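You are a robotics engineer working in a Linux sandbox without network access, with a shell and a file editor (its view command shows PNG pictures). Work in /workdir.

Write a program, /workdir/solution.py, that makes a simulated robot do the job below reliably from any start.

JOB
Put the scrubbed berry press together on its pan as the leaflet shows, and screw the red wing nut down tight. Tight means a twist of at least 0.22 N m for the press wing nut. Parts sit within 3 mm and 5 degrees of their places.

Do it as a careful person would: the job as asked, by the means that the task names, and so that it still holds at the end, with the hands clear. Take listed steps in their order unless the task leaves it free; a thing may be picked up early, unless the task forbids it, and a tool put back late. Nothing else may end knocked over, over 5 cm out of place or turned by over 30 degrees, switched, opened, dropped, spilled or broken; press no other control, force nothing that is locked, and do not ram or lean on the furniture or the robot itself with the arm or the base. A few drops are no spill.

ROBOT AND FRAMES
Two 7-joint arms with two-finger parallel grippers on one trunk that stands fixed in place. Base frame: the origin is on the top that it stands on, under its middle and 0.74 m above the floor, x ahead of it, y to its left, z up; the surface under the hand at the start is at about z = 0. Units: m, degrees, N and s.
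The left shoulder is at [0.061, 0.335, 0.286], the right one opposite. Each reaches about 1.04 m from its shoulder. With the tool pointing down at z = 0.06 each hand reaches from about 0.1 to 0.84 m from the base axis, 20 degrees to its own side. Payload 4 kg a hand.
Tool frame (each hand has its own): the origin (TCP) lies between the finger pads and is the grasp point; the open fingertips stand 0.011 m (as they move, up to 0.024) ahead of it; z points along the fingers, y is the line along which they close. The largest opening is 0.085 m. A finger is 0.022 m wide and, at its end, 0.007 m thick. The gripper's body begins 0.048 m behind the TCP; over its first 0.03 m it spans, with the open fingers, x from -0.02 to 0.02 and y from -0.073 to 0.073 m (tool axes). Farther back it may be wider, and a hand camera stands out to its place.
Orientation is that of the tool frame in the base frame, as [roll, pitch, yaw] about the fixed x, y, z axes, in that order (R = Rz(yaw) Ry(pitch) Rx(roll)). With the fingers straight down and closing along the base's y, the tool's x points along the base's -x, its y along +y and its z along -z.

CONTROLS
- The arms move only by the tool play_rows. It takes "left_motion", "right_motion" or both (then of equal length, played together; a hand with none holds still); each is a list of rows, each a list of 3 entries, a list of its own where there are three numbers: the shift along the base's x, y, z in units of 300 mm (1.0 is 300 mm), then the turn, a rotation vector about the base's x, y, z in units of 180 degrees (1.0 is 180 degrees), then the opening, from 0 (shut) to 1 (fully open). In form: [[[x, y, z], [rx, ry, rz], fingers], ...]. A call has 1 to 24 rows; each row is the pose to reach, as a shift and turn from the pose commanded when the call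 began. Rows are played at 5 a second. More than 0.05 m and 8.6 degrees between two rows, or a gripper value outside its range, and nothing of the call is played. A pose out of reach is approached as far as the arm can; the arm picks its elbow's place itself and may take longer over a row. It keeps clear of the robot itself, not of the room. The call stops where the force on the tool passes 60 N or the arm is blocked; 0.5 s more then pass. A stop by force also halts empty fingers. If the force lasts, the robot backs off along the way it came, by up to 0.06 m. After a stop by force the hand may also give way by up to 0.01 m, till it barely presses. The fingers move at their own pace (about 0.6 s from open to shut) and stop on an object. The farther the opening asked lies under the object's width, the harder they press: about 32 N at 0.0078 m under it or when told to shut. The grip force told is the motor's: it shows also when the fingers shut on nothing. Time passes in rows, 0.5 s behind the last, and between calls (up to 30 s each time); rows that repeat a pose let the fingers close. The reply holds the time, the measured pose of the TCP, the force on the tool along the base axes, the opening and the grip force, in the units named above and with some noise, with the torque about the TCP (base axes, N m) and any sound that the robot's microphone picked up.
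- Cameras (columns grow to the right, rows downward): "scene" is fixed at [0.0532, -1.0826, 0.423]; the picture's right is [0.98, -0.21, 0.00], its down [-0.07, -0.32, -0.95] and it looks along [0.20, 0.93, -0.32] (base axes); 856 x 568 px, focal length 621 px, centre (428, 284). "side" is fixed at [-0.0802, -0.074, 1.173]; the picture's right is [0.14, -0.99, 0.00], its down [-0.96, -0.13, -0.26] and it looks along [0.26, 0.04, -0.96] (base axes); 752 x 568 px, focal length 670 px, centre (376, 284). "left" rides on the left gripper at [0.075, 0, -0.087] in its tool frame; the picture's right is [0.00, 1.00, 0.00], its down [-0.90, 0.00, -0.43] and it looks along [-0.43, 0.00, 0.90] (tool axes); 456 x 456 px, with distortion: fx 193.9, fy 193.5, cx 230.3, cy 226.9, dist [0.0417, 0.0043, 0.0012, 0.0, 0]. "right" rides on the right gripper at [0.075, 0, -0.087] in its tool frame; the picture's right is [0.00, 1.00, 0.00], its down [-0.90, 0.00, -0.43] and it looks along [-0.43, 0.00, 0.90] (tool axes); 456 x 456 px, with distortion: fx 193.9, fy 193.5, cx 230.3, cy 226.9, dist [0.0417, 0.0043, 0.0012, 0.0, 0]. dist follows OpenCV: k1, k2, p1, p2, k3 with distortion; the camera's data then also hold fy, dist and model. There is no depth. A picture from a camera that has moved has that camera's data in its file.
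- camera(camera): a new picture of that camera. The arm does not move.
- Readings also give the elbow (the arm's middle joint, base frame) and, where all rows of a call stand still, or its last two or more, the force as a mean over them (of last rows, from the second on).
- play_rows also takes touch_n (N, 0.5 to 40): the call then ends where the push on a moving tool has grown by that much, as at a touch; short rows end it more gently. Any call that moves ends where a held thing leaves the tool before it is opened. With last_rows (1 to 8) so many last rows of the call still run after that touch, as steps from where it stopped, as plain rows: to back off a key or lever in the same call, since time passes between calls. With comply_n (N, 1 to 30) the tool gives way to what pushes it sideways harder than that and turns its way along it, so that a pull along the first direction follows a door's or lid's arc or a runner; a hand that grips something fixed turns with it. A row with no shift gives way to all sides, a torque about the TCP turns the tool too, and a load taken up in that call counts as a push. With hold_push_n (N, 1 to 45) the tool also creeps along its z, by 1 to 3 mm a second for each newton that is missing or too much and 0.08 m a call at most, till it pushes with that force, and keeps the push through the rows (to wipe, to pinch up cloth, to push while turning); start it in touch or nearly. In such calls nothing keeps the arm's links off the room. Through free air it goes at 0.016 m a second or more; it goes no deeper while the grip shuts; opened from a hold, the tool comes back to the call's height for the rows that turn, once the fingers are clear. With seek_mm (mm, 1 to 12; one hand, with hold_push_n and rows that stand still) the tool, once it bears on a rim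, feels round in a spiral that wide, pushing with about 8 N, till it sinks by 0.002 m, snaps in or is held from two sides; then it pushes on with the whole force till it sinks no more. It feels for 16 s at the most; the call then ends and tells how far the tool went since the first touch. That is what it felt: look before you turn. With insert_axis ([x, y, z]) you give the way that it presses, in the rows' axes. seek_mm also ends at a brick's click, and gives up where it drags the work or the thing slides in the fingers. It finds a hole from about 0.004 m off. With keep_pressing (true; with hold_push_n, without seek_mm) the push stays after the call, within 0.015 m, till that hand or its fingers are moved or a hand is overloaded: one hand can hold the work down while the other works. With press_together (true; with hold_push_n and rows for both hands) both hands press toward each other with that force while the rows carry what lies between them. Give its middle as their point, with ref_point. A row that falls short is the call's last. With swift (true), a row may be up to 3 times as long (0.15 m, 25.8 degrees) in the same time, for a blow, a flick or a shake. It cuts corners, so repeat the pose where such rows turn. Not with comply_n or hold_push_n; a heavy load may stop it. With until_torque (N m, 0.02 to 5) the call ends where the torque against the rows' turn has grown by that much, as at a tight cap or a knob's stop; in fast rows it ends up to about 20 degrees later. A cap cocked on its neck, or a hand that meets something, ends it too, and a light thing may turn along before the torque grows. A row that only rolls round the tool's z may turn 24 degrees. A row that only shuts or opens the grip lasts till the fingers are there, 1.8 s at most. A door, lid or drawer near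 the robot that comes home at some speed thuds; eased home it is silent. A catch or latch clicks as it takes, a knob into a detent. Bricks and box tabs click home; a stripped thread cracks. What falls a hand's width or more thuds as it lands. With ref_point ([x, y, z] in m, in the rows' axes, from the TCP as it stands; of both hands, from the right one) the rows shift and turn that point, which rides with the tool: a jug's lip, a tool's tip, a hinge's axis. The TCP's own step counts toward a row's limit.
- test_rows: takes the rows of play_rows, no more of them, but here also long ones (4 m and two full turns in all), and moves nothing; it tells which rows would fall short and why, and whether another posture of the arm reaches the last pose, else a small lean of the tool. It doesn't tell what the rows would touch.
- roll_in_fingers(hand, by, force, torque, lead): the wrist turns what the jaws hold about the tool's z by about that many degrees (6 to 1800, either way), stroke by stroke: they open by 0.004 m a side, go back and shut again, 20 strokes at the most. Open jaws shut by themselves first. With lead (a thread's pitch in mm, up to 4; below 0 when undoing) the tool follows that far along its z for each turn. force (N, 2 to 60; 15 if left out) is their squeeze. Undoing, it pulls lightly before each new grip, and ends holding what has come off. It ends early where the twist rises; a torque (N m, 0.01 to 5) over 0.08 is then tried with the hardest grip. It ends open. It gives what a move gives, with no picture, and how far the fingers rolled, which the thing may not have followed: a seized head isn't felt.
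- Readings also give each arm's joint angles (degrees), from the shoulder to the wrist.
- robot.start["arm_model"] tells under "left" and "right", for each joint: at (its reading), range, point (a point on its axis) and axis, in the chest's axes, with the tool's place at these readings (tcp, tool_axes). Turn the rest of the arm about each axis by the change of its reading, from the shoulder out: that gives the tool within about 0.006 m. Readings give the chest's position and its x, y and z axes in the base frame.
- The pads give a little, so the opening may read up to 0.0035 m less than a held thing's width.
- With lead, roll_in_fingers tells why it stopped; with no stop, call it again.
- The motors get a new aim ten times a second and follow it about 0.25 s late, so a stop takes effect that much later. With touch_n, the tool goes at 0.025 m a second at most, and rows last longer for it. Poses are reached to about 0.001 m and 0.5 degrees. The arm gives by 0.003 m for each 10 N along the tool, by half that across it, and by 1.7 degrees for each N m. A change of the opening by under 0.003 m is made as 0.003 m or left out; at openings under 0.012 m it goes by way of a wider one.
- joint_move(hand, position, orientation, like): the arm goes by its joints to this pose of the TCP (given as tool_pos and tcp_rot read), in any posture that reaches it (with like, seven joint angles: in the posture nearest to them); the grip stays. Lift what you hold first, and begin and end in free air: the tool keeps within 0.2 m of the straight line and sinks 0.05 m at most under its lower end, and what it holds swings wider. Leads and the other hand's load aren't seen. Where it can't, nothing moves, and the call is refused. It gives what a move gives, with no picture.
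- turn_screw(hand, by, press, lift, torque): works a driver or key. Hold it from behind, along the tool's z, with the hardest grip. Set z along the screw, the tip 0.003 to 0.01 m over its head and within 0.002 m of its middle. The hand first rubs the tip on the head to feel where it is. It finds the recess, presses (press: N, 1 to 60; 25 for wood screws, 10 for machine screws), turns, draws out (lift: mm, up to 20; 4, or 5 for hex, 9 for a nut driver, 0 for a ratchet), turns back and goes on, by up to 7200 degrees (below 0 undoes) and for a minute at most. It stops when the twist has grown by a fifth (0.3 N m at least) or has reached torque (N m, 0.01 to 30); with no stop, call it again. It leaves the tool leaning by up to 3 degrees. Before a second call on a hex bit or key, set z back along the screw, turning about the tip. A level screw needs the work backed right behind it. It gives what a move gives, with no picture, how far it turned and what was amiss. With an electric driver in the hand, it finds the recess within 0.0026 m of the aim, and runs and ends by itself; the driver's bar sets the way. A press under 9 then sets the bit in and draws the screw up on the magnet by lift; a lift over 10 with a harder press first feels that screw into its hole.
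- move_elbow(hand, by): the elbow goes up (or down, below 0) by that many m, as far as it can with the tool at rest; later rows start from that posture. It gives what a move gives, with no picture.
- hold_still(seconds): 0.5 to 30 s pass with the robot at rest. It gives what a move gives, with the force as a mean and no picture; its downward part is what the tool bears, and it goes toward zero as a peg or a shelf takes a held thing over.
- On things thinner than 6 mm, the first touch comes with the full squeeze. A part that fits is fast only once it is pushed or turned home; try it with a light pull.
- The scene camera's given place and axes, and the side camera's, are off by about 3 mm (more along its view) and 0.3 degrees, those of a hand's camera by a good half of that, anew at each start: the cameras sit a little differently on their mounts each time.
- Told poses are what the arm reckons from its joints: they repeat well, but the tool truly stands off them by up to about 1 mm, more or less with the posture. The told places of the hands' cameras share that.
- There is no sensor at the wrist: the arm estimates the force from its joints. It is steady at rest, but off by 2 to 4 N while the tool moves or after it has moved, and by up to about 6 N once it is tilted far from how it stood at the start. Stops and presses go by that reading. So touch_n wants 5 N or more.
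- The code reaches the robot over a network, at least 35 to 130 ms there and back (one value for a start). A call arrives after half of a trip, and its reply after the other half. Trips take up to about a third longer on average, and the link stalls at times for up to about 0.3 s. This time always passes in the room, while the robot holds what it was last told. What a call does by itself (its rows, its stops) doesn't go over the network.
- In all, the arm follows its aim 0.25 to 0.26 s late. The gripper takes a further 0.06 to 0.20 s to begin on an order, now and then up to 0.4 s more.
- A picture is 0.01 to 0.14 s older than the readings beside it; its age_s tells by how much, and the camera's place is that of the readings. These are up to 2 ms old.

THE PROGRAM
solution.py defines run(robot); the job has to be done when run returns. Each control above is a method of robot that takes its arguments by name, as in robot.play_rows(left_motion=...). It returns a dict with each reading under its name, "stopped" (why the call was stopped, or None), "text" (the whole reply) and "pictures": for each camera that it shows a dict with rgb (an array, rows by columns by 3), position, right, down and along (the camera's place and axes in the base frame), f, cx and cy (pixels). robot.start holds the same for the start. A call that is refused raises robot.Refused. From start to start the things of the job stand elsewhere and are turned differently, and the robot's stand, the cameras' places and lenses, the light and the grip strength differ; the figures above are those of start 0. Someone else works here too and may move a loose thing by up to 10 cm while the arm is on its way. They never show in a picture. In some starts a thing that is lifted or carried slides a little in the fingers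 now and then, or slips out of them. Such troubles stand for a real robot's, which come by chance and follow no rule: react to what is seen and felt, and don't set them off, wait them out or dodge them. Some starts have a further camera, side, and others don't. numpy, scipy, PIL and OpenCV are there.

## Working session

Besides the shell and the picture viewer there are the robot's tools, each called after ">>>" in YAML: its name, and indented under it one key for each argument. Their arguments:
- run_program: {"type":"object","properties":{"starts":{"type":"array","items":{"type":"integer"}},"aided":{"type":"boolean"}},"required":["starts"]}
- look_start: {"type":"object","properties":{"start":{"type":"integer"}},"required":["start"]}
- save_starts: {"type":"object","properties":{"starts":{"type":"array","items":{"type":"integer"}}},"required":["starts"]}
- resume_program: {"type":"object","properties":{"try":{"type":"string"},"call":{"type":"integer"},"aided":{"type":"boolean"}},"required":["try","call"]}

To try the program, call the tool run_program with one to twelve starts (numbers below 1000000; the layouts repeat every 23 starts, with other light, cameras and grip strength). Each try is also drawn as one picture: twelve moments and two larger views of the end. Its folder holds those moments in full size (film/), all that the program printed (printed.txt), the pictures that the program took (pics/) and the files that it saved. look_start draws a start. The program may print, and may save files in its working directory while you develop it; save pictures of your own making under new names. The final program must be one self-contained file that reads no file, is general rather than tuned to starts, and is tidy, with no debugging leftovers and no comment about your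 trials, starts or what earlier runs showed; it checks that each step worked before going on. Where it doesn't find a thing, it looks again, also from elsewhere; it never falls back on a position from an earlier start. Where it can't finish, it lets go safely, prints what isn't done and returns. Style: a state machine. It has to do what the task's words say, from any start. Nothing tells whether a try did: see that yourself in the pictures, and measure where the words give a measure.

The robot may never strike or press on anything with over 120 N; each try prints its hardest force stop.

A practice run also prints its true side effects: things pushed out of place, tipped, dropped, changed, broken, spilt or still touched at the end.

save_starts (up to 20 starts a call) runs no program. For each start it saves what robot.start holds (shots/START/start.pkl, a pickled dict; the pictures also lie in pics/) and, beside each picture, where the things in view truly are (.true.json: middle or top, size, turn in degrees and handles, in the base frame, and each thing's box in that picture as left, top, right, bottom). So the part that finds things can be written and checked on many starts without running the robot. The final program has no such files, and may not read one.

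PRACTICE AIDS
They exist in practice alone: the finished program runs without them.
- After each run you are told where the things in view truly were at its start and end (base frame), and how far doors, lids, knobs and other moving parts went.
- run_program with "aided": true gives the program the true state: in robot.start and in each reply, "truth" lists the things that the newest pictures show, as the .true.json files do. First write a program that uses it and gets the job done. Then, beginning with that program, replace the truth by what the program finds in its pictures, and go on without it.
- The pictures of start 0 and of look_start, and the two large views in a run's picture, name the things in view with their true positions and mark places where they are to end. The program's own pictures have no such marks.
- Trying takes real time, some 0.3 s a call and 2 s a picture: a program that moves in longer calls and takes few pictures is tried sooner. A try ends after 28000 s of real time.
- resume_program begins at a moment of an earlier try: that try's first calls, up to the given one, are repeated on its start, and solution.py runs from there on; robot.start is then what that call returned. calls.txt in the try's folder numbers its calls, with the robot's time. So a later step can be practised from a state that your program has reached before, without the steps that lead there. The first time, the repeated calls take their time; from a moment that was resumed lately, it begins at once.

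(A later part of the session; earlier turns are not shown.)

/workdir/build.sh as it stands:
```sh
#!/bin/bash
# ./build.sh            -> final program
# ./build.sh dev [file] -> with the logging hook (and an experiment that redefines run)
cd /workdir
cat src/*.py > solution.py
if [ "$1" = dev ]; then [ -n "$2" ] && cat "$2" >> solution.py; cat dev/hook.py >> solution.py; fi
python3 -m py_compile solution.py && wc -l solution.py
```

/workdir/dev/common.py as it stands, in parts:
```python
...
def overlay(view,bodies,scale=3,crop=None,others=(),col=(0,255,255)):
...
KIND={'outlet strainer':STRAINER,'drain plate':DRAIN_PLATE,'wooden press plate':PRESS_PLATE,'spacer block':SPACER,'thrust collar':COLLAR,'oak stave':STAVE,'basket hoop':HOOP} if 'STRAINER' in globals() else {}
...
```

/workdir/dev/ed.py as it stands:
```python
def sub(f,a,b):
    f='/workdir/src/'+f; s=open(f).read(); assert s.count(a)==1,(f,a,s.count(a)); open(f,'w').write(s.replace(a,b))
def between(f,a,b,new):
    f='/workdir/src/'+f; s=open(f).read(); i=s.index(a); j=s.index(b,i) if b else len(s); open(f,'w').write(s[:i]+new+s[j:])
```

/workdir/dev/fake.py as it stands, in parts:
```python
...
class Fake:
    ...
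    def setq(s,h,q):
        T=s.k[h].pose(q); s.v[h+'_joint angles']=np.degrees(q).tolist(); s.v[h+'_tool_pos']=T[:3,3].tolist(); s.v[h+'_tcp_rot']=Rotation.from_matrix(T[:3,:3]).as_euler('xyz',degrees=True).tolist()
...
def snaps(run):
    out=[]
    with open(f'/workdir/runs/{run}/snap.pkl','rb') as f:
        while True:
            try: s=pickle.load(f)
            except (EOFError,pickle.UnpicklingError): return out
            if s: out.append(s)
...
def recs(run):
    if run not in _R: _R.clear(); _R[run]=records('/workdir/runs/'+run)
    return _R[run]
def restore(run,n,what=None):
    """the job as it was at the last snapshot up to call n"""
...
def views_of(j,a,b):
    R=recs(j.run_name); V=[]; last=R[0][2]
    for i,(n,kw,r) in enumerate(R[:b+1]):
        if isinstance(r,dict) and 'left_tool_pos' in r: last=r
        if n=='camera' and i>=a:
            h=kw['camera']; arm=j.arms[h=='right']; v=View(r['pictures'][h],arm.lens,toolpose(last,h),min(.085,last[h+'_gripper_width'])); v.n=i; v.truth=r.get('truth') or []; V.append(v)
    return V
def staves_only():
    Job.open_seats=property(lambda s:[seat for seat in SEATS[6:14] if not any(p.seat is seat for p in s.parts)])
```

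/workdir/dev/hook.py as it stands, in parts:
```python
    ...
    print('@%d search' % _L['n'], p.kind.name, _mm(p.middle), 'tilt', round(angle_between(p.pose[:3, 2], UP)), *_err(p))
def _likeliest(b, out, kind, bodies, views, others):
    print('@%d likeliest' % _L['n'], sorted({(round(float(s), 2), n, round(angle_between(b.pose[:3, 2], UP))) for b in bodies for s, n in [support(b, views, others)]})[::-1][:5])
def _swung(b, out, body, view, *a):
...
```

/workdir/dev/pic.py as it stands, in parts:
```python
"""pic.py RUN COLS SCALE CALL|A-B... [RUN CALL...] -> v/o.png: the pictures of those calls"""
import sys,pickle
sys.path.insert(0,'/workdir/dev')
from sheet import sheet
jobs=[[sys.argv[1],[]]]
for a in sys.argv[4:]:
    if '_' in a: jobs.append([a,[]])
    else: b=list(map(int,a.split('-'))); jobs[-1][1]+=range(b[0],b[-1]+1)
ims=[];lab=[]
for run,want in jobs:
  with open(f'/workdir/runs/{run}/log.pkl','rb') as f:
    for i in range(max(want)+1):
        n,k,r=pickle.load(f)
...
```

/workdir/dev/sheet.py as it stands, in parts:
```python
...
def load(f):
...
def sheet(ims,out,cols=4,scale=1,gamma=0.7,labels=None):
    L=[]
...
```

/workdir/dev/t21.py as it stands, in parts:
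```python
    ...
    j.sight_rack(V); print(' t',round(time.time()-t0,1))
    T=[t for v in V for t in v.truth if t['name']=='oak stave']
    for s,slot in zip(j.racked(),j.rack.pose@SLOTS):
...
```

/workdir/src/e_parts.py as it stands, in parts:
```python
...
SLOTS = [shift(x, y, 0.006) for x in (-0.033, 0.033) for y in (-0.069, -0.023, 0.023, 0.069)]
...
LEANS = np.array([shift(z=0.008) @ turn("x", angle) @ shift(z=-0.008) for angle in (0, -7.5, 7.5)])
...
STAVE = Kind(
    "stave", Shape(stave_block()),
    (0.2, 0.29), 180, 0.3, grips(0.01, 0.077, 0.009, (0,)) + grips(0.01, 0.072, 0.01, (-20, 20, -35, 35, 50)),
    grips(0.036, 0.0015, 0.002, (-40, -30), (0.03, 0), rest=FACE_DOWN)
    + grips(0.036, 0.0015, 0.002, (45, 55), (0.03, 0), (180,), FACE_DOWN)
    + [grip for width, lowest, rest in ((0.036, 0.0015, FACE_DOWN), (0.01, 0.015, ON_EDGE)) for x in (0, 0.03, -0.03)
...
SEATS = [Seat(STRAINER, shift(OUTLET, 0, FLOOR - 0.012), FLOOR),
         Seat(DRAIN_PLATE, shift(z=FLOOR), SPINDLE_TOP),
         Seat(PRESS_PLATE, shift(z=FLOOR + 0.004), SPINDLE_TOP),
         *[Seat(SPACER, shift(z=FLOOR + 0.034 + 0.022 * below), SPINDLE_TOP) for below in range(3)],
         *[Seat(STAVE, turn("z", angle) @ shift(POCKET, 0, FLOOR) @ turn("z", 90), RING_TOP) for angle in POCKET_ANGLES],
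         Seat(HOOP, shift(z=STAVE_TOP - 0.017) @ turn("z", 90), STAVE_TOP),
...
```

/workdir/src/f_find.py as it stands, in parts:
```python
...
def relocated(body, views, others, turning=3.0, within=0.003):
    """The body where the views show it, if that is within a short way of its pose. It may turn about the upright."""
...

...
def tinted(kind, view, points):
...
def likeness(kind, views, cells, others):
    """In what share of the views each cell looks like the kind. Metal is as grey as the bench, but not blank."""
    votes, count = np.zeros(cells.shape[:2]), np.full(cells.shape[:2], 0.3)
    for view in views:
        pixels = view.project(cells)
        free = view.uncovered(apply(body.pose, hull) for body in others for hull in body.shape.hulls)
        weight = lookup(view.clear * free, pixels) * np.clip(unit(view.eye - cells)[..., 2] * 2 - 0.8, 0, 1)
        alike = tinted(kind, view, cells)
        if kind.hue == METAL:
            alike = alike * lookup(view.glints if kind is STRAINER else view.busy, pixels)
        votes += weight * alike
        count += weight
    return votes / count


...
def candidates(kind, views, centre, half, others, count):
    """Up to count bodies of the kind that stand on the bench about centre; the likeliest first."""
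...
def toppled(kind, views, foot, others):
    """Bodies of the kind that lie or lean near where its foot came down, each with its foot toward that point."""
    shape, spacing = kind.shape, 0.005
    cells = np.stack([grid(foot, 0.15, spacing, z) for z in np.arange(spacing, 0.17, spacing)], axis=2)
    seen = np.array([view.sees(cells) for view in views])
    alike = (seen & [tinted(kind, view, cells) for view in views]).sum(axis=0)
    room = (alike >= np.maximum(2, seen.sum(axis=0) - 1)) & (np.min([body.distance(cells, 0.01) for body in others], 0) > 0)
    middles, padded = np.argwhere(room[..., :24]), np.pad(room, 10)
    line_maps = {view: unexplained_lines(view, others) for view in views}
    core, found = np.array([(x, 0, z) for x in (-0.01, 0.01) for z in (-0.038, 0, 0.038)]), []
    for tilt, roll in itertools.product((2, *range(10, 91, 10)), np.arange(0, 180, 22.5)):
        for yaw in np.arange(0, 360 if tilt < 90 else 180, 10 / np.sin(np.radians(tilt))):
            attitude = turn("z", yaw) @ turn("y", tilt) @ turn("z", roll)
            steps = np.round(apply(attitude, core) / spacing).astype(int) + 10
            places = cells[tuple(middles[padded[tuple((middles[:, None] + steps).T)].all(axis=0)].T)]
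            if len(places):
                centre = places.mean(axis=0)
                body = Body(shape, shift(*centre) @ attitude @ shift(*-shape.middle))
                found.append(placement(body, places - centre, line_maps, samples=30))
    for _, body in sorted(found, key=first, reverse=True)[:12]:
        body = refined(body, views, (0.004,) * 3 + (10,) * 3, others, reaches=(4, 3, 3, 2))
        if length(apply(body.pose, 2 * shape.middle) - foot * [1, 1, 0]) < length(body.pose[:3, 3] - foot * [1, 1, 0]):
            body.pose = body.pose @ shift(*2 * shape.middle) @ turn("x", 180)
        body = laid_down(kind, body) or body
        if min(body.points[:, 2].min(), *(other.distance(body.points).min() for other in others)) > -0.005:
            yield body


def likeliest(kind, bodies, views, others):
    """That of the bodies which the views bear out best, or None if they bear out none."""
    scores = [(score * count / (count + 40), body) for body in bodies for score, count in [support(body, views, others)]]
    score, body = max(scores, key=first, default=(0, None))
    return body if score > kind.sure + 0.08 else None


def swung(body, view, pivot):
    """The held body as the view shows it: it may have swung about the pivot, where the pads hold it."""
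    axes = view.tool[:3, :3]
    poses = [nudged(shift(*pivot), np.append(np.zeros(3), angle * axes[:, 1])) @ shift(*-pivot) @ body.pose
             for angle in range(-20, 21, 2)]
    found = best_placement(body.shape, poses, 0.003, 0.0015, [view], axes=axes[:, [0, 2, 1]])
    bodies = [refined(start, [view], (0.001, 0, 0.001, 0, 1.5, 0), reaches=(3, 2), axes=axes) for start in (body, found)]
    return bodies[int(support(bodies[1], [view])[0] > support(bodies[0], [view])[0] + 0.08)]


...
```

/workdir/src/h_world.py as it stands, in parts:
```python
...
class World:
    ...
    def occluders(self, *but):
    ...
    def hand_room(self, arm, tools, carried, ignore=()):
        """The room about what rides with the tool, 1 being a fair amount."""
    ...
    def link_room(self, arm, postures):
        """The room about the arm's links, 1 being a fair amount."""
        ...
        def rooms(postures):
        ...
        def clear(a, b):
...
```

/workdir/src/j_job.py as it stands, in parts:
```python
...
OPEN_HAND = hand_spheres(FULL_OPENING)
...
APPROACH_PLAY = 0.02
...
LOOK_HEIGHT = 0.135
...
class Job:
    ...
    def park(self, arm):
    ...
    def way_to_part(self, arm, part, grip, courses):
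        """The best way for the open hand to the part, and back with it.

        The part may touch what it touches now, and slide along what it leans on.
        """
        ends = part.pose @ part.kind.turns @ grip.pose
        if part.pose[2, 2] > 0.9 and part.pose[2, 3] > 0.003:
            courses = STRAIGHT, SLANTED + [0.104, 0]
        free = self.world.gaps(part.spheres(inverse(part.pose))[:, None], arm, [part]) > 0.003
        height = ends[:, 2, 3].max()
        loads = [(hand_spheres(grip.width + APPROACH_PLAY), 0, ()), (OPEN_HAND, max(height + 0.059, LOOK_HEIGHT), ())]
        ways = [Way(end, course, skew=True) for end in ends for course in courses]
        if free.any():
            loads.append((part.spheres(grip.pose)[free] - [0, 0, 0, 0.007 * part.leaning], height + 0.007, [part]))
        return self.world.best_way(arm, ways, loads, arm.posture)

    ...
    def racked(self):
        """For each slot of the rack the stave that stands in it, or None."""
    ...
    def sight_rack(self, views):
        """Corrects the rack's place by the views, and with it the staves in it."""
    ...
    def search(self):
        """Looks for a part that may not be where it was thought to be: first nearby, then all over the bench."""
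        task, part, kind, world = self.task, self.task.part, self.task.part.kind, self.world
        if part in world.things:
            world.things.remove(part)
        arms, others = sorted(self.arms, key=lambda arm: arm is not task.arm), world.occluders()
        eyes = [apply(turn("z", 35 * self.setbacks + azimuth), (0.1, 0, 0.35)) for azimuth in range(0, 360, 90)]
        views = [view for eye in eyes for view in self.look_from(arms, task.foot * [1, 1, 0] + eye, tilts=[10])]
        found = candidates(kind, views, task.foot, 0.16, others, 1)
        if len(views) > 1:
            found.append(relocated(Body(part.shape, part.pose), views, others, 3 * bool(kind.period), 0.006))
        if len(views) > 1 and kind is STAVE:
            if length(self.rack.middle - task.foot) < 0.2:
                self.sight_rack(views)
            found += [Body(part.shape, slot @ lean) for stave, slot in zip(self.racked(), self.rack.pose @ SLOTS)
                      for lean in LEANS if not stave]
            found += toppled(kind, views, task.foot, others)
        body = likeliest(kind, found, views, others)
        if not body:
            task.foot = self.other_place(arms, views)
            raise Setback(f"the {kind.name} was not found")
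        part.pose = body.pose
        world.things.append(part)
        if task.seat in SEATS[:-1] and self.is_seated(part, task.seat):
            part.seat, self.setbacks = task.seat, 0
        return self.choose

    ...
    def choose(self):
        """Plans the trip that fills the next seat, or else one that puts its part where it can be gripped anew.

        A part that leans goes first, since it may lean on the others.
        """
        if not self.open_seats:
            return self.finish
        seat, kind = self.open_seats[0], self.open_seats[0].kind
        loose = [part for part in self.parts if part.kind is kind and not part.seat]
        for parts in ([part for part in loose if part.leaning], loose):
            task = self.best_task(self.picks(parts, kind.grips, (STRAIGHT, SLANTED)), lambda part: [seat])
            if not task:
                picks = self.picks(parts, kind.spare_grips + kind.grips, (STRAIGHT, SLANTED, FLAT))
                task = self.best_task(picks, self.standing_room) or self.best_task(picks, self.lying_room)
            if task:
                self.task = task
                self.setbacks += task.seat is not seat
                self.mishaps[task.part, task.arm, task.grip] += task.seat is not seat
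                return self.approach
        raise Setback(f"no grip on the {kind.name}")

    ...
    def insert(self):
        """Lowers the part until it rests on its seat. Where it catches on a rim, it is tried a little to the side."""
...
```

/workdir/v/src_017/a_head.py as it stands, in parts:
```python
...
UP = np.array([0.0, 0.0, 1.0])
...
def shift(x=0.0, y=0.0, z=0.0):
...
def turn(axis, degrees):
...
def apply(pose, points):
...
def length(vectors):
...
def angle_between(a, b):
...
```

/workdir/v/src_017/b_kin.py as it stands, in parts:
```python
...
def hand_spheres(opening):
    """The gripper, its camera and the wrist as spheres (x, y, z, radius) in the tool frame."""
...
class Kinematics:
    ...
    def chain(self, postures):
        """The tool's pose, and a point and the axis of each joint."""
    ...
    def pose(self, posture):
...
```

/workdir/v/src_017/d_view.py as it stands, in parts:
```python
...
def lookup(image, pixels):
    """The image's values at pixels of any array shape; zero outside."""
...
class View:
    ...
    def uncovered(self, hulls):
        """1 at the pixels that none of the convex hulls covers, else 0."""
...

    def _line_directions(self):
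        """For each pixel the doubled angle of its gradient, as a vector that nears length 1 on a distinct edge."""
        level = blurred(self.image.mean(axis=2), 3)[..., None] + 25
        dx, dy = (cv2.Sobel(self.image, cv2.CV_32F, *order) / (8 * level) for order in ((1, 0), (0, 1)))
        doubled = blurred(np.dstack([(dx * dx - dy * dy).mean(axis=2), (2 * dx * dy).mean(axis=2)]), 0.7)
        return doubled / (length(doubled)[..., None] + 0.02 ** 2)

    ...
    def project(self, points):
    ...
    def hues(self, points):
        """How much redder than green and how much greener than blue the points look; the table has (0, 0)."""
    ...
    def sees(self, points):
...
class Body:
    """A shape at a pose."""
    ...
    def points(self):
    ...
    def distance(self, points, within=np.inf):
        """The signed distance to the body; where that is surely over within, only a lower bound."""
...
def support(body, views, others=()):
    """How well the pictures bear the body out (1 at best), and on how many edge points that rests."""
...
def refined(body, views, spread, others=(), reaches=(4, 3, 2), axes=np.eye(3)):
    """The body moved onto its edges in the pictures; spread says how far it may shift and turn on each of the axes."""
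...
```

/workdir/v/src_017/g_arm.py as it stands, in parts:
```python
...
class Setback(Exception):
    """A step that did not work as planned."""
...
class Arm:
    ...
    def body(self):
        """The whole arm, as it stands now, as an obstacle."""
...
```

```bash
cd /workdir; grep -E "^   #(21[7-9]|22[0-5]|24[0-2]|26[0-2]|27[7-9]|28[0-1]) |^@(21[7-9]|22[0-3])" runs/017_start15/printed.txt | cut -c1-230; python3 dev/pic.py 017_start15 3 1.3 217-223 228-234
```

```text
   #217 461.5s(626) joint l 0 {'like': [11, 14, -33, 107, 27, 76, -37]} [0.3631, 0.2241, 0.2604] [-158.2, 1.9, -16.4] F [1.0, -0.1, 0.2] T [0.3, 0.15, -0.06] w 0.0851 0.0 q [13, 13, -30, 107, 26, 75, -36]   
   #218 464.8s(629) joint l 0 {'like': [0, 11, -66, 115, 43, 87, 13]} [0.333, 0.2398, 0.31] [-155.6, 32.6, -85.2] F [-0.7, -0.6, -0.5] T [0.26, -0.11, 0.03] w 0.0851 0.0 q [1, 10, -64, 115, 42, 86, 13]   
   #219 466.3s(630) play_ l 5  [0.3324, 0.2399, 0.1756] [-155.6, 32.6, -85.2] F [0.6, -1.6, 0.4] T [0.27, 0.1, 0.01] w 0.0851 0.1 q [17, 30, -54, 129, 56, 77, -17]   
   #220 camera {'camera': 'left'} 
@220 sight stave True [0.8, 132.0] [0.9, 1.1] err [-0.2, 0.1, -0.1] tilt 20
   #221 468.0s(632) play_ l 5 {'touch_n': 7.0} [0.3335, 0.2402, 0.1605] [-155.3, 33.0, -85.0] F [0.5, -1.4, -0.2] T [0.29, 0.22, 0.08] w 0.0301 0.0 q [19, 33, -53, 130, 58, 77, -20]   
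   #222 camera {'camera': 'left'} 
@222 sight stave True [0.77, 121.0] [0.3, 0.5] err [-0.9, 0.0, -0.9] tilt 20
   #223 470.6s(635) play_ l 11 {'touch_n': 7.0} [0.3338, 0.2411, 0.1315] [-155.3, 32.9, -85.1] F [0.2, -2.3, 0.8] T [0.37, 0.16, 0.08] w 0.0301 0.0 q [22, 37, -50, 132, 62, 74, -26] stopped in row 9 (left hand): the force on the t
   #224 473.5s(638) play_ l 12  [0.3329, 0.2405, 0.3089] [-155.3, 32.8, -85.2] F [-0.7, -2.2, 0.5] T [0.33, 0.15, -0.03] w 0.0301 0.1 q [3, 10, -62, 116, 42, 86, 13]   
   #225 477.6s(641) joint l 0 {'like': [-23, 11, -56, 112, 23, 79, 80]} [0.3155, 0.2987, 0.2625] [164.7, 14.6, -123.9] F [1.4, -1.0, -0.4] T [0.11, 0.02, 0.39] w 0.0301 0.0 q [-22, 11, -55, 112, 23, 78, 80]   
   #240 camera {'camera': 'left'} 
   #241 514.4s(700) play_ l 11 {'touch_n': 7.0} [0.333, 0.2413, 0.1316] [-155.3, 32.6, -85.7] F [0.8, -1.0, -1.1] T [0.13, 0.0, 0.07] w 0.0307 0.0 q [22, 37, -50, 132, 62, 74, -26] stopped in row 9 (left hand): the force on the to
   #242 517.3s(702) play_ l 12  [0.3331, 0.2409, 0.3092] [-155.3, 32.5, -85.6] F [0.5, -1.0, -0.2] T [0.22, 0.01, -0.01] w 0.0307 0.1 q [2, 9, -62, 116, 42, 85, 14]   
   #260 570.1s(756) play_ r 4 {'touch_n': 7.0} [0.3322, 0.2496, 0.1628] [-159.5, -0.3, -99.0] F [-0.4, 0.5, 1.3] T [0.03, -0.29, 0.25] w 0.0301 0.0 q [94, 56, 50, 60, -21, 70, -156]   
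   #261 camera {'camera': 'right'} 
   #262 572.9s(759) play_ r 10 {'touch_n': 7.0} [0.3329, 0.2505, 0.1279] [-159.3, -0.2, -99.3] F [-1.6, 0.8, 1.5] T [-0.02, -0.44, 0.15] w 0.0301 0.1 q [95, 59, 49, 62, -22, 66, -157] stopped in row 10 (right hand): the force on t
   #277 613.2s(804) play_ r 5  [0.3326, 0.2424, 0.1743] [-158.1, 18.2, -89.4] F [-1.7, 0.5, 1.6] T [0.02, -0.18, 0.2] w 0.0851 0.0 q [43, 47, -52, 87, -110, -56, -31]   
   #278 camera {'camera': 'right'} 
   #279 614.6s(805) play_ r 4 {'touch_n': 7.0} [0.3315, 0.2431, 0.1589] [-156.8, 18.5, -88.9] F [0.5, -1.0, 1.5] T [0.07, 0.07, 0.23] w 0.0294 0.1 q [44, 48, -50, 89, -107, -55, -35]   
   #280 camera {'camera': 'right'} 
   #281 617.2s(808) play_ r 11 {'touch_n': 7.0} [0.3315, 0.245, 0.1308] [-156.8, 18.5, -89.0] F [0.8, -0.2, 3.1] T [-0.15, 0.2, 0.13] w 0.0294 0.1 q [45, 50, -49, 90, -103, -53, -39] stopped in row 10 (right hand): the force on th
```

View /workdir/v/o.png

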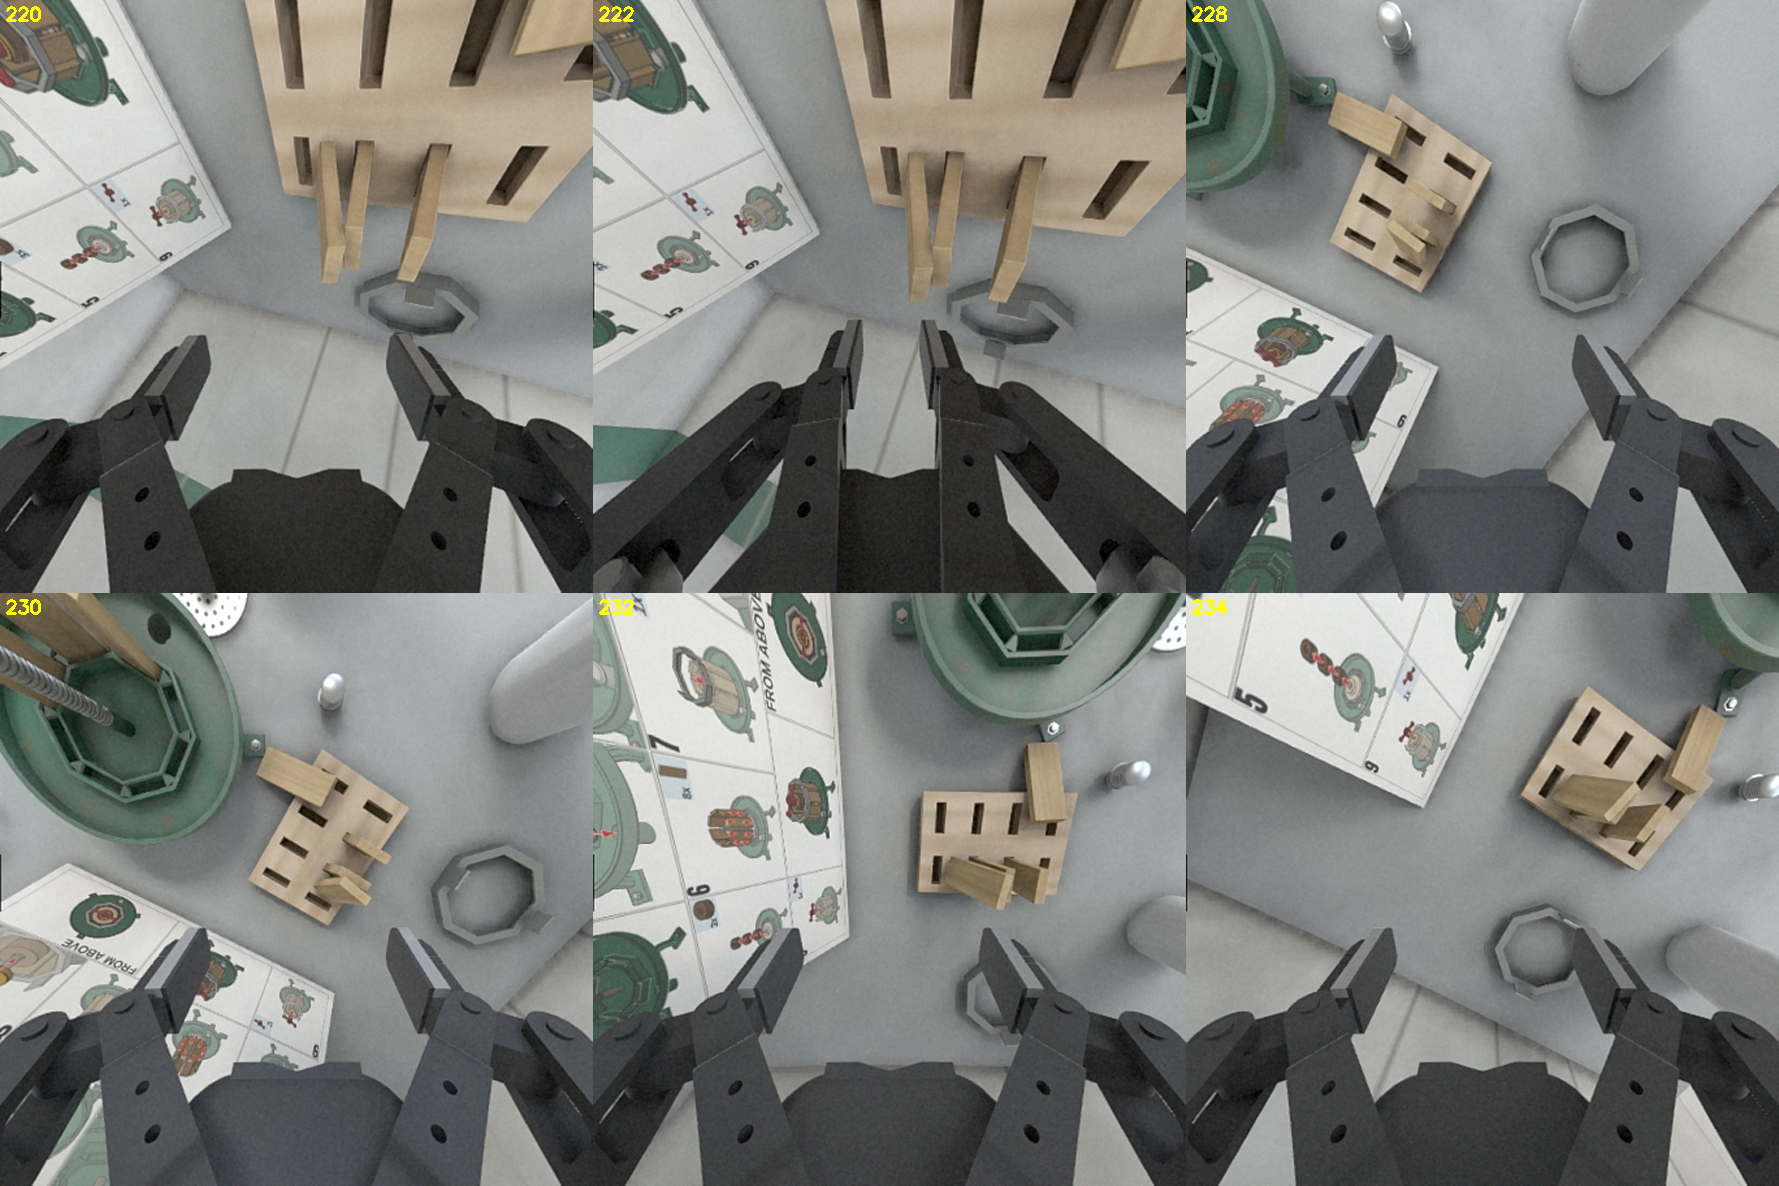

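```bash
cd /workdir; cat > /tmp/e5.py <<'EOF'
import sys; sys.path.insert(0,'/workdir/dev')
from ed import *
sub('j_job.py','''        loads = [(hand_spheres(grip.width + APPROACH_PLAY), 0, ()), (OPEN_HAND, max(height + 0.059, LOOK_HEIGHT), ())]
''','''        loads = [(hand_spheres(grip.width + APPROACH_PLAY), 0, ()), (OPEN_HAND, max(height + 0.059, LOOK_HEIGHT), ())]
        if not part.upright:
            loads.append((hand_spheres(grip.width), 0, [part]))
''')
EOF
python3 /tmp/e5.py; cat > dev/t23.py <<'EOF'
"""replay recorded searches with the present code: RUN[:n,n]"""
from fake import *
import builtins
staves_only()
G=globals(); _l=likeliest
def likeliest(kind,bodies,views,others):
    bodies=list(bodies); T=[t for v in views for t in v.truth if t['name'] in KIND and KIND[t['name']] is kind]
    rows=sorted({(round(float(s),2),n,round(angle_between(b.pose[:3,2],UP)),'T' if T and min(length(b.middle-t['centre']) for t in T)<0.004 else '-') for b in bodies for s,n in [support(b,views,others)]})[::-1]
    print('   ',rows[:6]); return _l(kind,bodies,views,others)
for a in sys.argv[1:]:
    run,*ns=a.split(':'); R=recs(run)
    for s in snaps(run):
        if s['what']!='search' or (ns and str(s['n']) not in ns[0].split(',')): continue
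        j=restore(run,s['n'],'search'); V=views_of(j,s['n']+1,s['n']+22)[:4]; it=iter(V)
        j.look_from=lambda *a,**k:[next(it)]; j.other_place=lambda *a:j.task.foot; t0=time.time(); print(run,s['n'])
        try: j.search()
        except Setback as e: print('    ',e); continue
        print('    ->',np.round(j.task.part.middle,3),'racked',[s and round(angle_between(s.pose[:3,2],UP)) for s in j.racked()],sorted({(tuple(np.round(t['centre'][:2],2).tolist()),t['tilt']) for t in V[-1].truth if t['name']=='oak stave' and 0<t['tilt']<12}),round(time.time()-t0),flush=True)
        try:
            j.choose(); t=j.task; print('    ',t.arm.hand,(STAVE.grips+STAVE.spare_grips).index(t.grip),round(t.way.cost,2),'tilt',round(angle_between(t.part.pose[:3,2],UP)),'aside' if t.seat not in SEATS else '',round(time.time()-t0))
        except Setback as e: print('    ',e)
EOF
python3 dev/t23.py 017_start15 017_start3; cat /tmp/a.txt /tmp/b.txt
```

```text
017_start15 53
    -> [0.264 0.138 0.021] racked [0, 0, 0, None, 0, 0, 0, 0] [] 42
     right 16 1.35 tilt 112 aside 44
017_start15 159
    -> [0.383 0.106 0.016] racked [None, None, None, None, 0, 0, 0, None] [] 25
     right 19 1.27 tilt 103 aside 27
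017_start15 206
    -> [0.352 0.245 0.068] racked [None, None, None, None, None, 0, 0, None] [((0.33, 0.24), 9)] 26
     left 21 1.05 tilt 20 aside 29
017_start15 224
    -> [0.352 0.246 0.068] racked [None, None, None, None, None, 7, 0, None] [((0.33, 0.24), 9)] 24
     left 9 1.21 tilt 20 aside 30
017_start3 78
    -> [0.411 0.22  0.044] racked [0, 0, 0, None, 8, None, 8, 0] [((0.37, 0.19), 9), ((0.47, 0.22), 9)] 36
     right 3 0.57 tilt 8  37
017_start3 149
    -> [0.466 0.217 0.053] racked [None, 0, 0, 0, 8, None, 8, 0] [((0.36, 0.19), 8), ((0.46, 0.22), 8)] 41
     left 0 0.49 tilt 8  42
017_start3:158
017_start9:278
017_start15:235
017_start16:999
017_start17:251
```

```bash
cd /workdir; cat > /tmp/e6.py <<'EOF'
import sys; sys.path.insert(0,'/workdir/dev')
from ed import *
sub('j_job.py','for parts in ([part for part in loose if part.leaning], loose):','for parts in ([part for part in loose if part.leaning and part not in self.racked()], loose):')
sub('j_job.py','''        if len(views) > 1 and kind is STAVE:
            if length(self.rack.middle - task.foot) < 0.2:
                self.sight_rack(views)
''','''        if len(views) > 1 and kind is STAVE:
            self.sight_rack(views)
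''')
sub('j_job.py','''        part.pose = body.pose
        world.things.append(part)
''','''        part.pose = body.pose
        world.things.append(part)
        if kind is STAVE:
            self.sight_rack(views)
''')
sub('f_find.py','''    return body if score > kind.sure + 0.08 else None''','''    return body if score > max(kind.sure + 0.08, 0.5 * (kind is STAVE)) else None''')
EOF
python3 /tmp/e6.py; sed -i 's/^G=globals(); _l=likeliest/import common; _l=likeliest/; s/^for a in sys.argv\[1:\]:/common.likeliest=likeliest\nfor a in sys.argv[1:]:/' dev/t23.py; python3 dev/t23.py 017_start9 017_start17:241; cat /tmp/a.txt /tmp/b.txt
```

```text
017_start9 49
    [(0.23, 396, 0, '-'), (0.17, 410, 0, '-'), (0.16, 404, 8, '-'), (0.06, 408, 8, '-')]
     the stave was not found
017_start9 77
    [(0.32, 303, 0, '-'), (0.27, 310, 0, '-'), (0.2, 354, 8, '-'), (0.17, 368, 8, '-')]
     the stave was not found
017_start9 120
    [(0.66, 400, 8, 'T'), (0.52, 521, 83, '-'), (0.42, 409, 0, 'T'), (0.39, 518, 46, '-'), (0.3, 416, 0, '-'), (0.15, 400, 8, '-')]
    -> [0.18  0.064 0.053] racked [None, 0, None, 8, 0, 0, 0, 0] [((0.18, 0.06), 8)] 50
     right 0 0.54 tilt 0  54
017_start9 140
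    [(0.71, 467, 8, 'T'), (0.36, 425, 0, '-'), (0.35, 547, 93, '-'), (0.29, 570, 122, '-'), (0.26, 548, 42, '-'), (0.25, 492, 0, '-')]
    -> [0.18  0.064 0.053] racked [None, None, None, 8, 0, 0, 0, 0] [((0.18, 0.06), 8)] 30
     right 0 0.49 tilt 0  36
017_start9 179
    [(0.9, 415, 90, 'T'), (0.78, 148, 8, 'T'), (0.53, 166, 0, '-'), (0.31, 158, 8, '-'), (0.3, 89, 0, '-'), (0.25, 108, 8, '-')]
    -> [0.423 0.15  0.005] racked [None, None, None, None, 0, 0, 0, 0] [((0.18, 0.06), 8)] 17
     left 1 0.67 tilt 0  22
017_start9 200
    [(0.88, 443, 91, 'T'), (0.87, 443, 91, 'T'), (0.87, 432, 91, 'T'), (0.72, 316, 8, 'T'), (0.71, 458, 91, '-'), (0.39, 286, 0, '-')]
    -> [0.314 0.084 0.026] racked [None, None, None, None, None, 0, 0, 0] [((0.18, 0.06), 8)] 25
     left 18 1.55 tilt 91 aside 28
017_start9 268
    [(0.66, 340, 8, 'T'), (0.58, 403, 8, 'T'), (0.39, 452, 87, '-'), (0.38, 448, 88, '-'), (0.36, 580, 99, '-'), (0.36, 529, 9, '-')]
    -> [0.18  0.064 0.053] racked [None, None, None, 8, None, None, None, 0] [((0.18, 0.06), 8), ((0.25, 0.15), 8)] 24
     left 1 0.6 tilt 8  28
017_start17 241
    [(0.47, 443, 7, 'T'), (0.31, 423, 0, 'T'), (0.29, 316, 0, '-'), (0.26, 400, 7, '-'), (0.24, 431, 0, '-'), (0.21, 428, 7, '-')]
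     the stave was not found
017_start3:158
017_start9:278
017_start4:999
017_start10:160
017_start15:235
017_start16:999
017_start17:251
017_start11:999
```

```bash
cd /workdir; cat > /tmp/e7.py <<'EOF'
import sys; sys.path.insert(0,'/workdir/dev')
from ed import *
sub('f_find.py','''    seen = np.array([view.sees(cells) for view in views])
    alike = (seen & [tinted(kind, view, cells) for view in views]).sum(axis=0)
    room = (alike >= np.maximum(2, seen.sum(axis=0) - 1)) & (np.min([body.distance(cells, 0.01) for body in others], 0) > 0)
''','''    tints = np.array([tinted(kind, view, cells) for view in views])
    alike = (tints & [view.sees(cells) for view in views]).sum(axis=0)
    unlike = (~tints & [lookup(view.free_of(others), view.project(cells)) > 0.99 for view in views]).sum(axis=0)
    room = (alike >= 2) & (unlike <= (alike > 2)) & (np.min([body.distance(cells, 0.01) for body in others], 0) > 0)
''')
sub('f_find.py','''        free = view.uncovered(apply(body.pose, hull) for body in others for hull in body.shape.hulls)
        weight = lookup(view.clear * free, pixels) *''','''        weight = lookup(view.free_of(others), pixels) *''')
sub('d_view.py','''    def _line_directions(self):''','''    def free_of(self, bodies):
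        """1 at the pixels that show neither the hand nor any of the bodies, else 0."""
        return self.clear * self.uncovered(apply(body.pose, hull) for body in bodies for hull in body.shape.hulls)

    def _line_directions(self):''')
sub('j_job.py','''            found += [Body(part.shape, slot @ lean) for stave, slot in zip(self.racked(), self.rack.pose @ SLOTS)
                      for lean in LEANS if not stave]
''','''            found += [refined(Body(part.shape, slot @ lean), views, (0.0005,) * 2 + (0,) + (0.5,) * 3, others, (2,))
                      for stave, slot in zip(self.racked(), self.rack.pose @ SLOTS) for lean in LEANS if not stave]
''')
EOF
python3 /tmp/e7.py; (python3 dev/t23.py 017_start9:49,77,140 017_start17 > /tmp/a.txt 2>&1 &  python3 dev/t23.py 017_start11 017_start10 > /tmp/b.txt 2>&1; wait); cat /tmp/a.txt /tmp/b.txt
```

```text
017_start9 49
    [(0.23, 396, 0, '-'), (0.16, 410, 0, '-'), (0.16, 405, 7, '-'), (0.07, 421, 8, '-')]
     the stave was not found
017_start9 77
    [(0.32, 303, 0, '-'), (0.28, 310, 0, '-'), (0.23, 346, 7, '-'), (0.16, 369, 8, '-')]
     the stave was not found
017_start9 140
    [(0.76, 463, 9, 'T'), (0.4, 406, 89, '-'), (0.39, 424, 1, '-'), (0.35, 547, 93, '-'), (0.29, 595, 89, '-'), (0.29, 570, 122, '-')]
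    -> [0.18  0.064 0.053] racked [None, None, None, 8, 0, 0, 0, 0] [((0.18, 0.06), 8)] 44
     right 0 0.49 tilt 0  48
017_start17 53
    [(0.71, 514, 90, 'T'), (0.57, 522, 107, '-'), (0.53, 449, 91, '-'), (0.52, 536, 104, '-'), (0.4, 566, 90, '-'), (0.39, 528, 104, '-')]
    -> [0.321 0.416 0.039] racked [0, 0, 0, None, 0, 0, 7, 0] [((0.35, 0.42), 8)] 37
     right 1 0.54 tilt 0  41
017_start17 141
    [(0.93, 411, 90, 'T'), (0.28, 402, 7, '-'), (0.17, 436, 1, '-'), (0.17, 435, 8, '-'), (0.14, 396, 8, '-'), (0.12, 430, 8, '-')]
    -> [0.494 0.474 0.005] racked [None, 0, 0, None, None, 0, 8, 0] [((0.35, 0.42), 8)] 29
     left 0 0.65 tilt 0  30
017_start17 241
    [(0.52, 442, 8, 'T'), (0.34, 543, 8, '-'), (0.31, 423, 0, 'T'), (0.28, 316, 0, '-'), (0.26, 402, 7, '-'), (0.24, 402, 0, '-')]
     the stave was not found
017_start11 55
    [(0.44, 343, 95, '-'), (0.29, 326, 0, '-'), (0.28, 413, 22, '-'), (0.23, 404, 7, '-'), (0.22, 387, 24, '-'), (0.12, 417, 0, '-')]
     the stave was not found
017_start11 126
    [(0.87, 367, 90, 'T'), (0.49, 545, 101, '-'), (0.48, 453, 87, '-'), (0.44, 470, 96, '-'), (0.18, 422, 1, '-'), (0.17, 403, 0, '-')]
    -> [0.267 0.072 0.026] racked [None, 0, 0, None, None, 0, 0, 0] [] 27
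     left 1 0.56 tilt 0  30
017_start11 198
    [(0.76, 407, 91, 'T'), (0.76, 407, 90, 'T'), (0.75, 410, 90, 'T'), (0.69, 488, 90, '-'), (0.69, 482, 89, '-'), (0.22, 423, 0, '-')]
    -> [0.167 0.047 0.026] racked [None, 0, None, None, None, 0, None, None] [] 31
     left 21 1.72 tilt 90 aside 32
017_start10 49
    [(0.71, 494, 32, 'T'), (0.46, 536, 21, '-'), (0.45, 522, 25, 'T'), (0.05, 420, 8, '-'), (0.03, 512, 0, '-'), (0.02, 476, 7, '-')]
    -> [0.198 0.173 0.064] racked [0, 0, 8, None, 0, 0, 0, 0] [((0.22, 0.15), 9)] 30
     right 0 0.53 tilt 0  33
017_start10 69
    [(0.71, 498, 39, 'T'), (0.67, 516, 38, 'T'), (0.63, 518, 38, 'T'), (0.59, 490, 32, '-'), (0.58, 533, 32, '-'), (0.57, 523, 33, 'T')]
    -> [0.193 0.168 0.061] racked [0, 0, 7, None, 0, 0, 0, 0] [((0.22, 0.15), 9)] 32
     left 0 0.85 tilt 0  36
017_start10 141
    [(0.81, 375, 90, 'T'), (0.66, 456, 89, '-'), (0.64, 453, 90, '-'), (0.25, 271, 8, '-'), (0.2, 482, 40, '-'), (0.09, 414, 8, '-')]
    -> [0.165 0.166 0.026] racked [None, None, 0, None, 0, 0, 0, 0] [] 32
     right 20 2.59 tilt 90 aside 33
```

```bash
cd /workdir; cat > dev/t24.py <<'EOF'
from fake import *
j=restore('017_start9',49,'search'); V=views_of(j,50,60)[:4]; p=j.task.part
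T=[t for v in V for t in v.truth if t['name']=='oak stave' and t['tilt']>20][-1]; print(T)
others=j.world.occluders(p); c=np.array(T['centre']); best=[]
for yaw in range(0,180,6):
  for roll in range(0,180,15):
    b=Body(STAVE.shape,shift(*c)@turn('z',yaw)@turn('y',90)@turn('z',roll)@shift(z=-.0475)); best.append((support(b,V,others),yaw,roll,b))
best.sort(key=lambda x:-x[0][0]); print([b[:3] for b in best[:4]])
b=refined(best[0][3],V,(0.002,)*3+(5,)*3,others); print(support(b,V,others),b.middle,[round(o.distance(b.points).min(),4) for o in others],b.points[:,2].min())
sheet([overlay(v,[b],4,100,others) for v in V]+[overlay(v,[],4)[:400,:400]*0+cv2.resize(np.clip(v.image,0,255).astype(np.uint8)[max(0,int(v.project(c)[1])-50):int(v.project(c)[1])+50,int(v.project(c)[0])-50:int(v.project(c)[0])+50],(400,400),interpolation=cv2.INTER_CUBIC) for v in V],'/workdir/v/o.png',4,1)
for v in V: print(v.hues(apply(b.pose,[[0,0,.01],[0,0,.047],[0,0,.085]])).round(2).tolist(),tinted(STAVE,v,apply(b.pose,[[0,0,.01],[0,0,.047],[0,0,.085]])))
EOF
python3 dev/t24.py
```

```text
{'name': 'oak stave', 'centre': [0.22, 0.017, 0.016], 'size': [0.036, 0.01, 0.095], 'yaw': -60.0, 'tilt': 94, 'foot_top_z': [0.0, 0.032]}
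[((np.float64(0.7873864856378393), 462), 30, 120), ((np.float64(0.7271899602113133), 477), 30, 135), ((np.float64(0.7191666793969556), 453), 24, 120), ((np.float64(0.7155774050577864), 363), 30, 105)]
(np.float64(0.7865133616264897), 442) [0.2201 0.0179 0.0147] [np.float64(-0.0069), np.float64(0.1082), np.float64(0.2852), np.float64(0.2887), np.float64(0.2351), np.float64(-0.0007), np.float64(0.0713), np.float64(0.0273), np.float64(0.0215), np.float64(0.105), np.float64(0.0815), np.float64(0.0775), np.float64(0.0862), np.float64(0.4163), np.float64(0.3112), np.float64(0.2618), np.float64(0.568), np.float64(0.5198), np.float64(0.1561), np.float64(0.2164), np.float64(0.227), np.float64(0.3901)] -0.0012101349175613323
[[0.23, 0.34], [0.22, 0.33], [0.22, 0.31]] [ True  True  True]
[[0.23, 0.36], [0.22, 0.34], [0.22, 0.33]] [ True  True  True]
[[0.24, 0.35], [0.23, 0.34], [0.22, 0.33]] [ True  True  True]
[[0.22, 0.33], [0.21, 0.31], [0.21, 0.3]] [ True  True  True]
```

View /workdir/v/o.png

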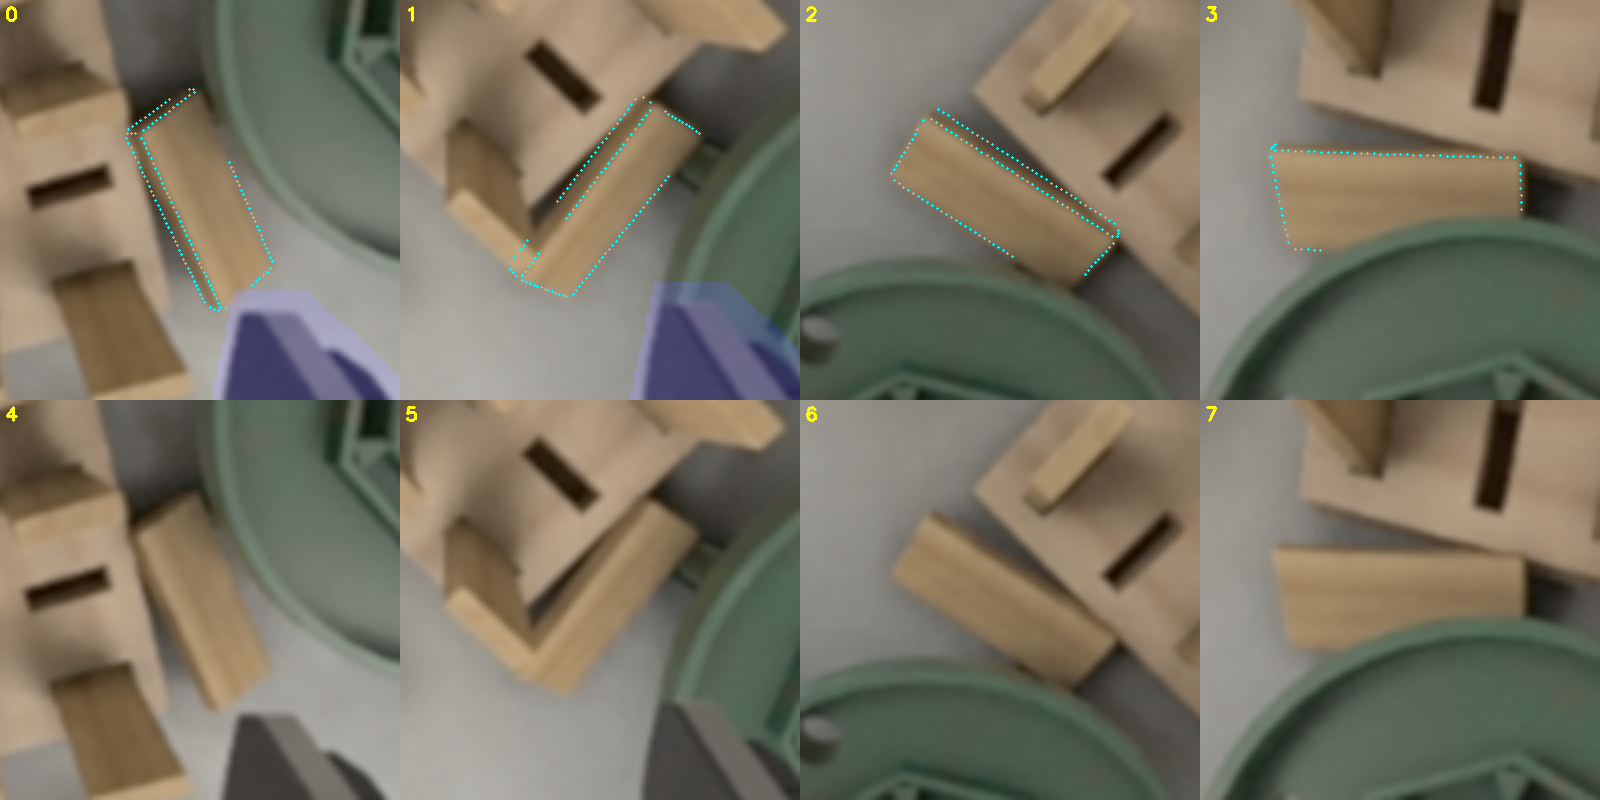

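```bash
cd /workdir; cat > /tmp/e8.py <<'EOF'
import sys; sys.path.insert(0,'/workdir/dev')
from ed import *
sub('f_find.py','''        if min(body.points[:, 2].min(), *(other.distance(body.points).min() for other in others)) > -0.005:''','''        if body.points[:, 2].min() > -0.005 and min(other.distance(body.points).min() for other in others) > -0.009:''')
between('f_find.py','def likeliest(','def swung(','''def likeliest(kind, bodies, views, others, favoured=()):
    """That of the bodies which the views bear out best, or None if they bear out none. The favoured need less."""
    scores = [(score * count / (count + 40) + 0.1 * (body in favoured), body)
              for body in (*bodies, *favoured) for score, count in [support(body, views, others)]]
    score, body = max(scores, key=first, default=(0, None))
    return body if score > (0.5 if kind is STAVE else kind.sure + 0.08) else None


''')
between('j_job.py','        found = candidates(kind, views, task.foot, 0.16, others, 1)','        if not body:\n            task.foot = self.other','''        found, in_slots = candidates(kind, views, task.foot, 0.16, others, 1), []
        if len(views) > 1:
            found.append(relocated(Body(part.shape, part.pose), views, others, 3 * bool(kind.period), 0.006))
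        if len(views) > 1 and kind is STAVE:
            self.sight_rack(views)
            found += toppled(kind, views, task.foot, others)
            in_slots = [refined(Body(part.shape, slot @ lean), views, (0.0005, 0.0005, 0, 0.5, 0.5, 0.5), others, (2,))
                        for stave, slot in zip(self.racked(), self.rack.pose @ SLOTS) for lean in LEANS if not stave]
        body = likeliest(kind, found, views, others, in_slots)
''')
EOF
python3 /tmp/e8.py
sed -i 's/^def likeliest(kind,bodies,views,others):/def likeliest(kind,bodies,views,others,fav=()):/; s/bodies=list(bodies); T=/bodies=list(bodies); T=/; s/for b in bodies for s,n/for b in bodies+list(fav) for s,n/; s/return _l(kind,bodies,views,others)/return _l(kind,bodies,views,others,fav)/' dev/t23.py
sed -i 's/^def _likeliest(b, out, kind, bodies, views, others):/def _likeliest(b, out, kind, bodies, views, others, fav=()):/; s/for b in bodies for s, n in/for b in [*bodies, *fav] for s, n in/' dev/hook.py
cat > dev/t25.py <<'EOF'
from fake import *
j=restore('017_start16',999); R=recs('017_start16'); last=[r for n,k,r in R if isinstance(r,dict) and 'left_tool_pos' in r][-1]
a=j.arms[0]; f=j.readings.robot; f.setq('left',np.radians(last['left_joint angles'])); j.readings.values.update(f.v); j.active=a
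q=a.posture; print(np.degrees(q), j.world.hand_room(a,a.kinematics.chain(q[None])[0],OPEN_HAND), j.world.link_room(a,q[None]))
t0=time.time(); j.park(a); print(time.time()-t0)
EOF
(python3 dev/t23.py 017_start9:49 017_start17:241 > /tmp/a.txt 2>&1 &  python3 dev/t25.py > /tmp/b.txt 2>&1; wait); cat /tmp/a.txt /tmp/b.txt
```

```text
017_start9 49
    [(0.83, 440, 94, 'T'), (0.8, 325, 93, '-'), (0.79, 324, 93, '-'), (0.75, 477, 93, 'T'), (0.75, 476, 93, 'T'), (0.7, 279, 94, '-')]
    -> [0.22  0.018 0.015] racked [0, 0, None, 8, 0, 0, 0, 0] [((0.18, 0.06), 8)] 46
     right 0 0.53 tilt 0  49
017_start17 241
    [(0.52, 442, 8, 'T'), (0.4, 482, 91, '-'), (0.39, 552, 86, '-'), (0.39, 524, 86, '-'), (0.39, 488, 89, '-'), (0.39, 482, 92, '-')]
    -> [0.348 0.416 0.053] racked [None, None, None, None, None, None, 7, 0] [((0.35, 0.42), 8)] 28
     left 0 0.66 tilt 7  29
[ 156.3   37.6   21.5  141.1 -140.2  -84.    11.8] [3.489] [2.8715]
Traceback (most recent call last):
  File "/workdir/dev/t25.py", line 5, in <module>
    t0=time.time(); j.park(a); print(time.time()-t0)
                    ~~~~~~^^^
  File "<string>", line 1432, in park
  File "<string>", line 1428, in travel
  File "<string>", line 1331, in route
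common.Setback: no way leads there
```

```bash
cd /workdir; cat > /tmp/e9.py <<'EOF'
import sys; sys.path.insert(0,'/workdir/dev')
from ed import *
between('h_world.py','        def clear(a, b):',None,'''        def toward(a, b):
            """The posture b if the line from a to it is clear, else a point short of the first obstacle."""
            postures = np.linspace(a, b, int(np.abs(b - a).max() / 0.07) + 3)
            room, heights = rooms(postures)
            near_ends = (end_rooms - 0.3 + np.abs(postures[:, None] - ends).max(axis=2)).min(axis=1)
            blocked = (room < np.minimum(usual, near_ends)) | (heights < end_heights.min() - 0.03)
            return postures[int(0.7 * blocked.argmax())] if blocked.any() else b

        def shortened(path):
            farthest = next((i for i in range(len(path) - 1, 1, -1) if toward(path[0], path[i]) is path[i]), 1)
            return [path[farthest]] + (shortened(path[farthest:]) if farthest < len(path) - 1 else [])

        if toward(ends[0], goal) is goal:
            return [goal]
        random = np.random.default_rng(0)
        trees = [[[ends[0]]], [[goal]]]
        for attempt in range(1000):
            near, far = trees[attempt % 2], trees[1 - attempt % 2]
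            spread = np.radians([30, 20, 30, 20, 30, 25, 40]) * min(0.4 + attempt / 150, 2.5)
            via = np.clip(ends[0] + random.random(7) * (goal - ends[0]) + spread * random.normal(size=7),
                          kinematics.low + 0.1, kinematics.high - 0.1)
            branch = min(near, key=lambda path: length(path[-1] - via))
            via = toward(branch[-1], via)
            if length(via - branch[-1]) > 0.1:
                near.append(branch + [via])
                other = min(far, key=lambda path: length(path[-1] - via))
                if toward(via, other[-1]) is other[-1]:
                    path = branch + [via] + other[::-1]
                    return shortened(path[::-1] if attempt % 2 else path)
        raise Setback("no way leads there")
''')
EOF
python3 /tmp/e9.py; python3 dev/t25.py
```

```text
[ 156.3   37.6   21.5  141.1 -140.2  -84.    11.8] [3.489] [2.8715]
  jm left [ 128.   14.   -1.  135. -127.  -86.   -4.] [0.18  0.087 0.309]
  jm left [  99.  -10.  -23.  129. -114.  -88.  -19.] [0.209 0.059 0.446]
  jm left [ 66. -16. -16. 104. -76. -40.  -9.] [ 0.281 -0.072  0.766]
  jm left [ 33. -23.  -8.  80. -38.   7.   2.] [0.302 0.042 0.986]
  jm left [  0. -30.   0.  55.   0.  55.  12.] [0.287 0.329 0.989]
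0.9533195495605469
```

```bash
cd /workdir; ./build.sh dev
```

```text
2030 solution.py
```

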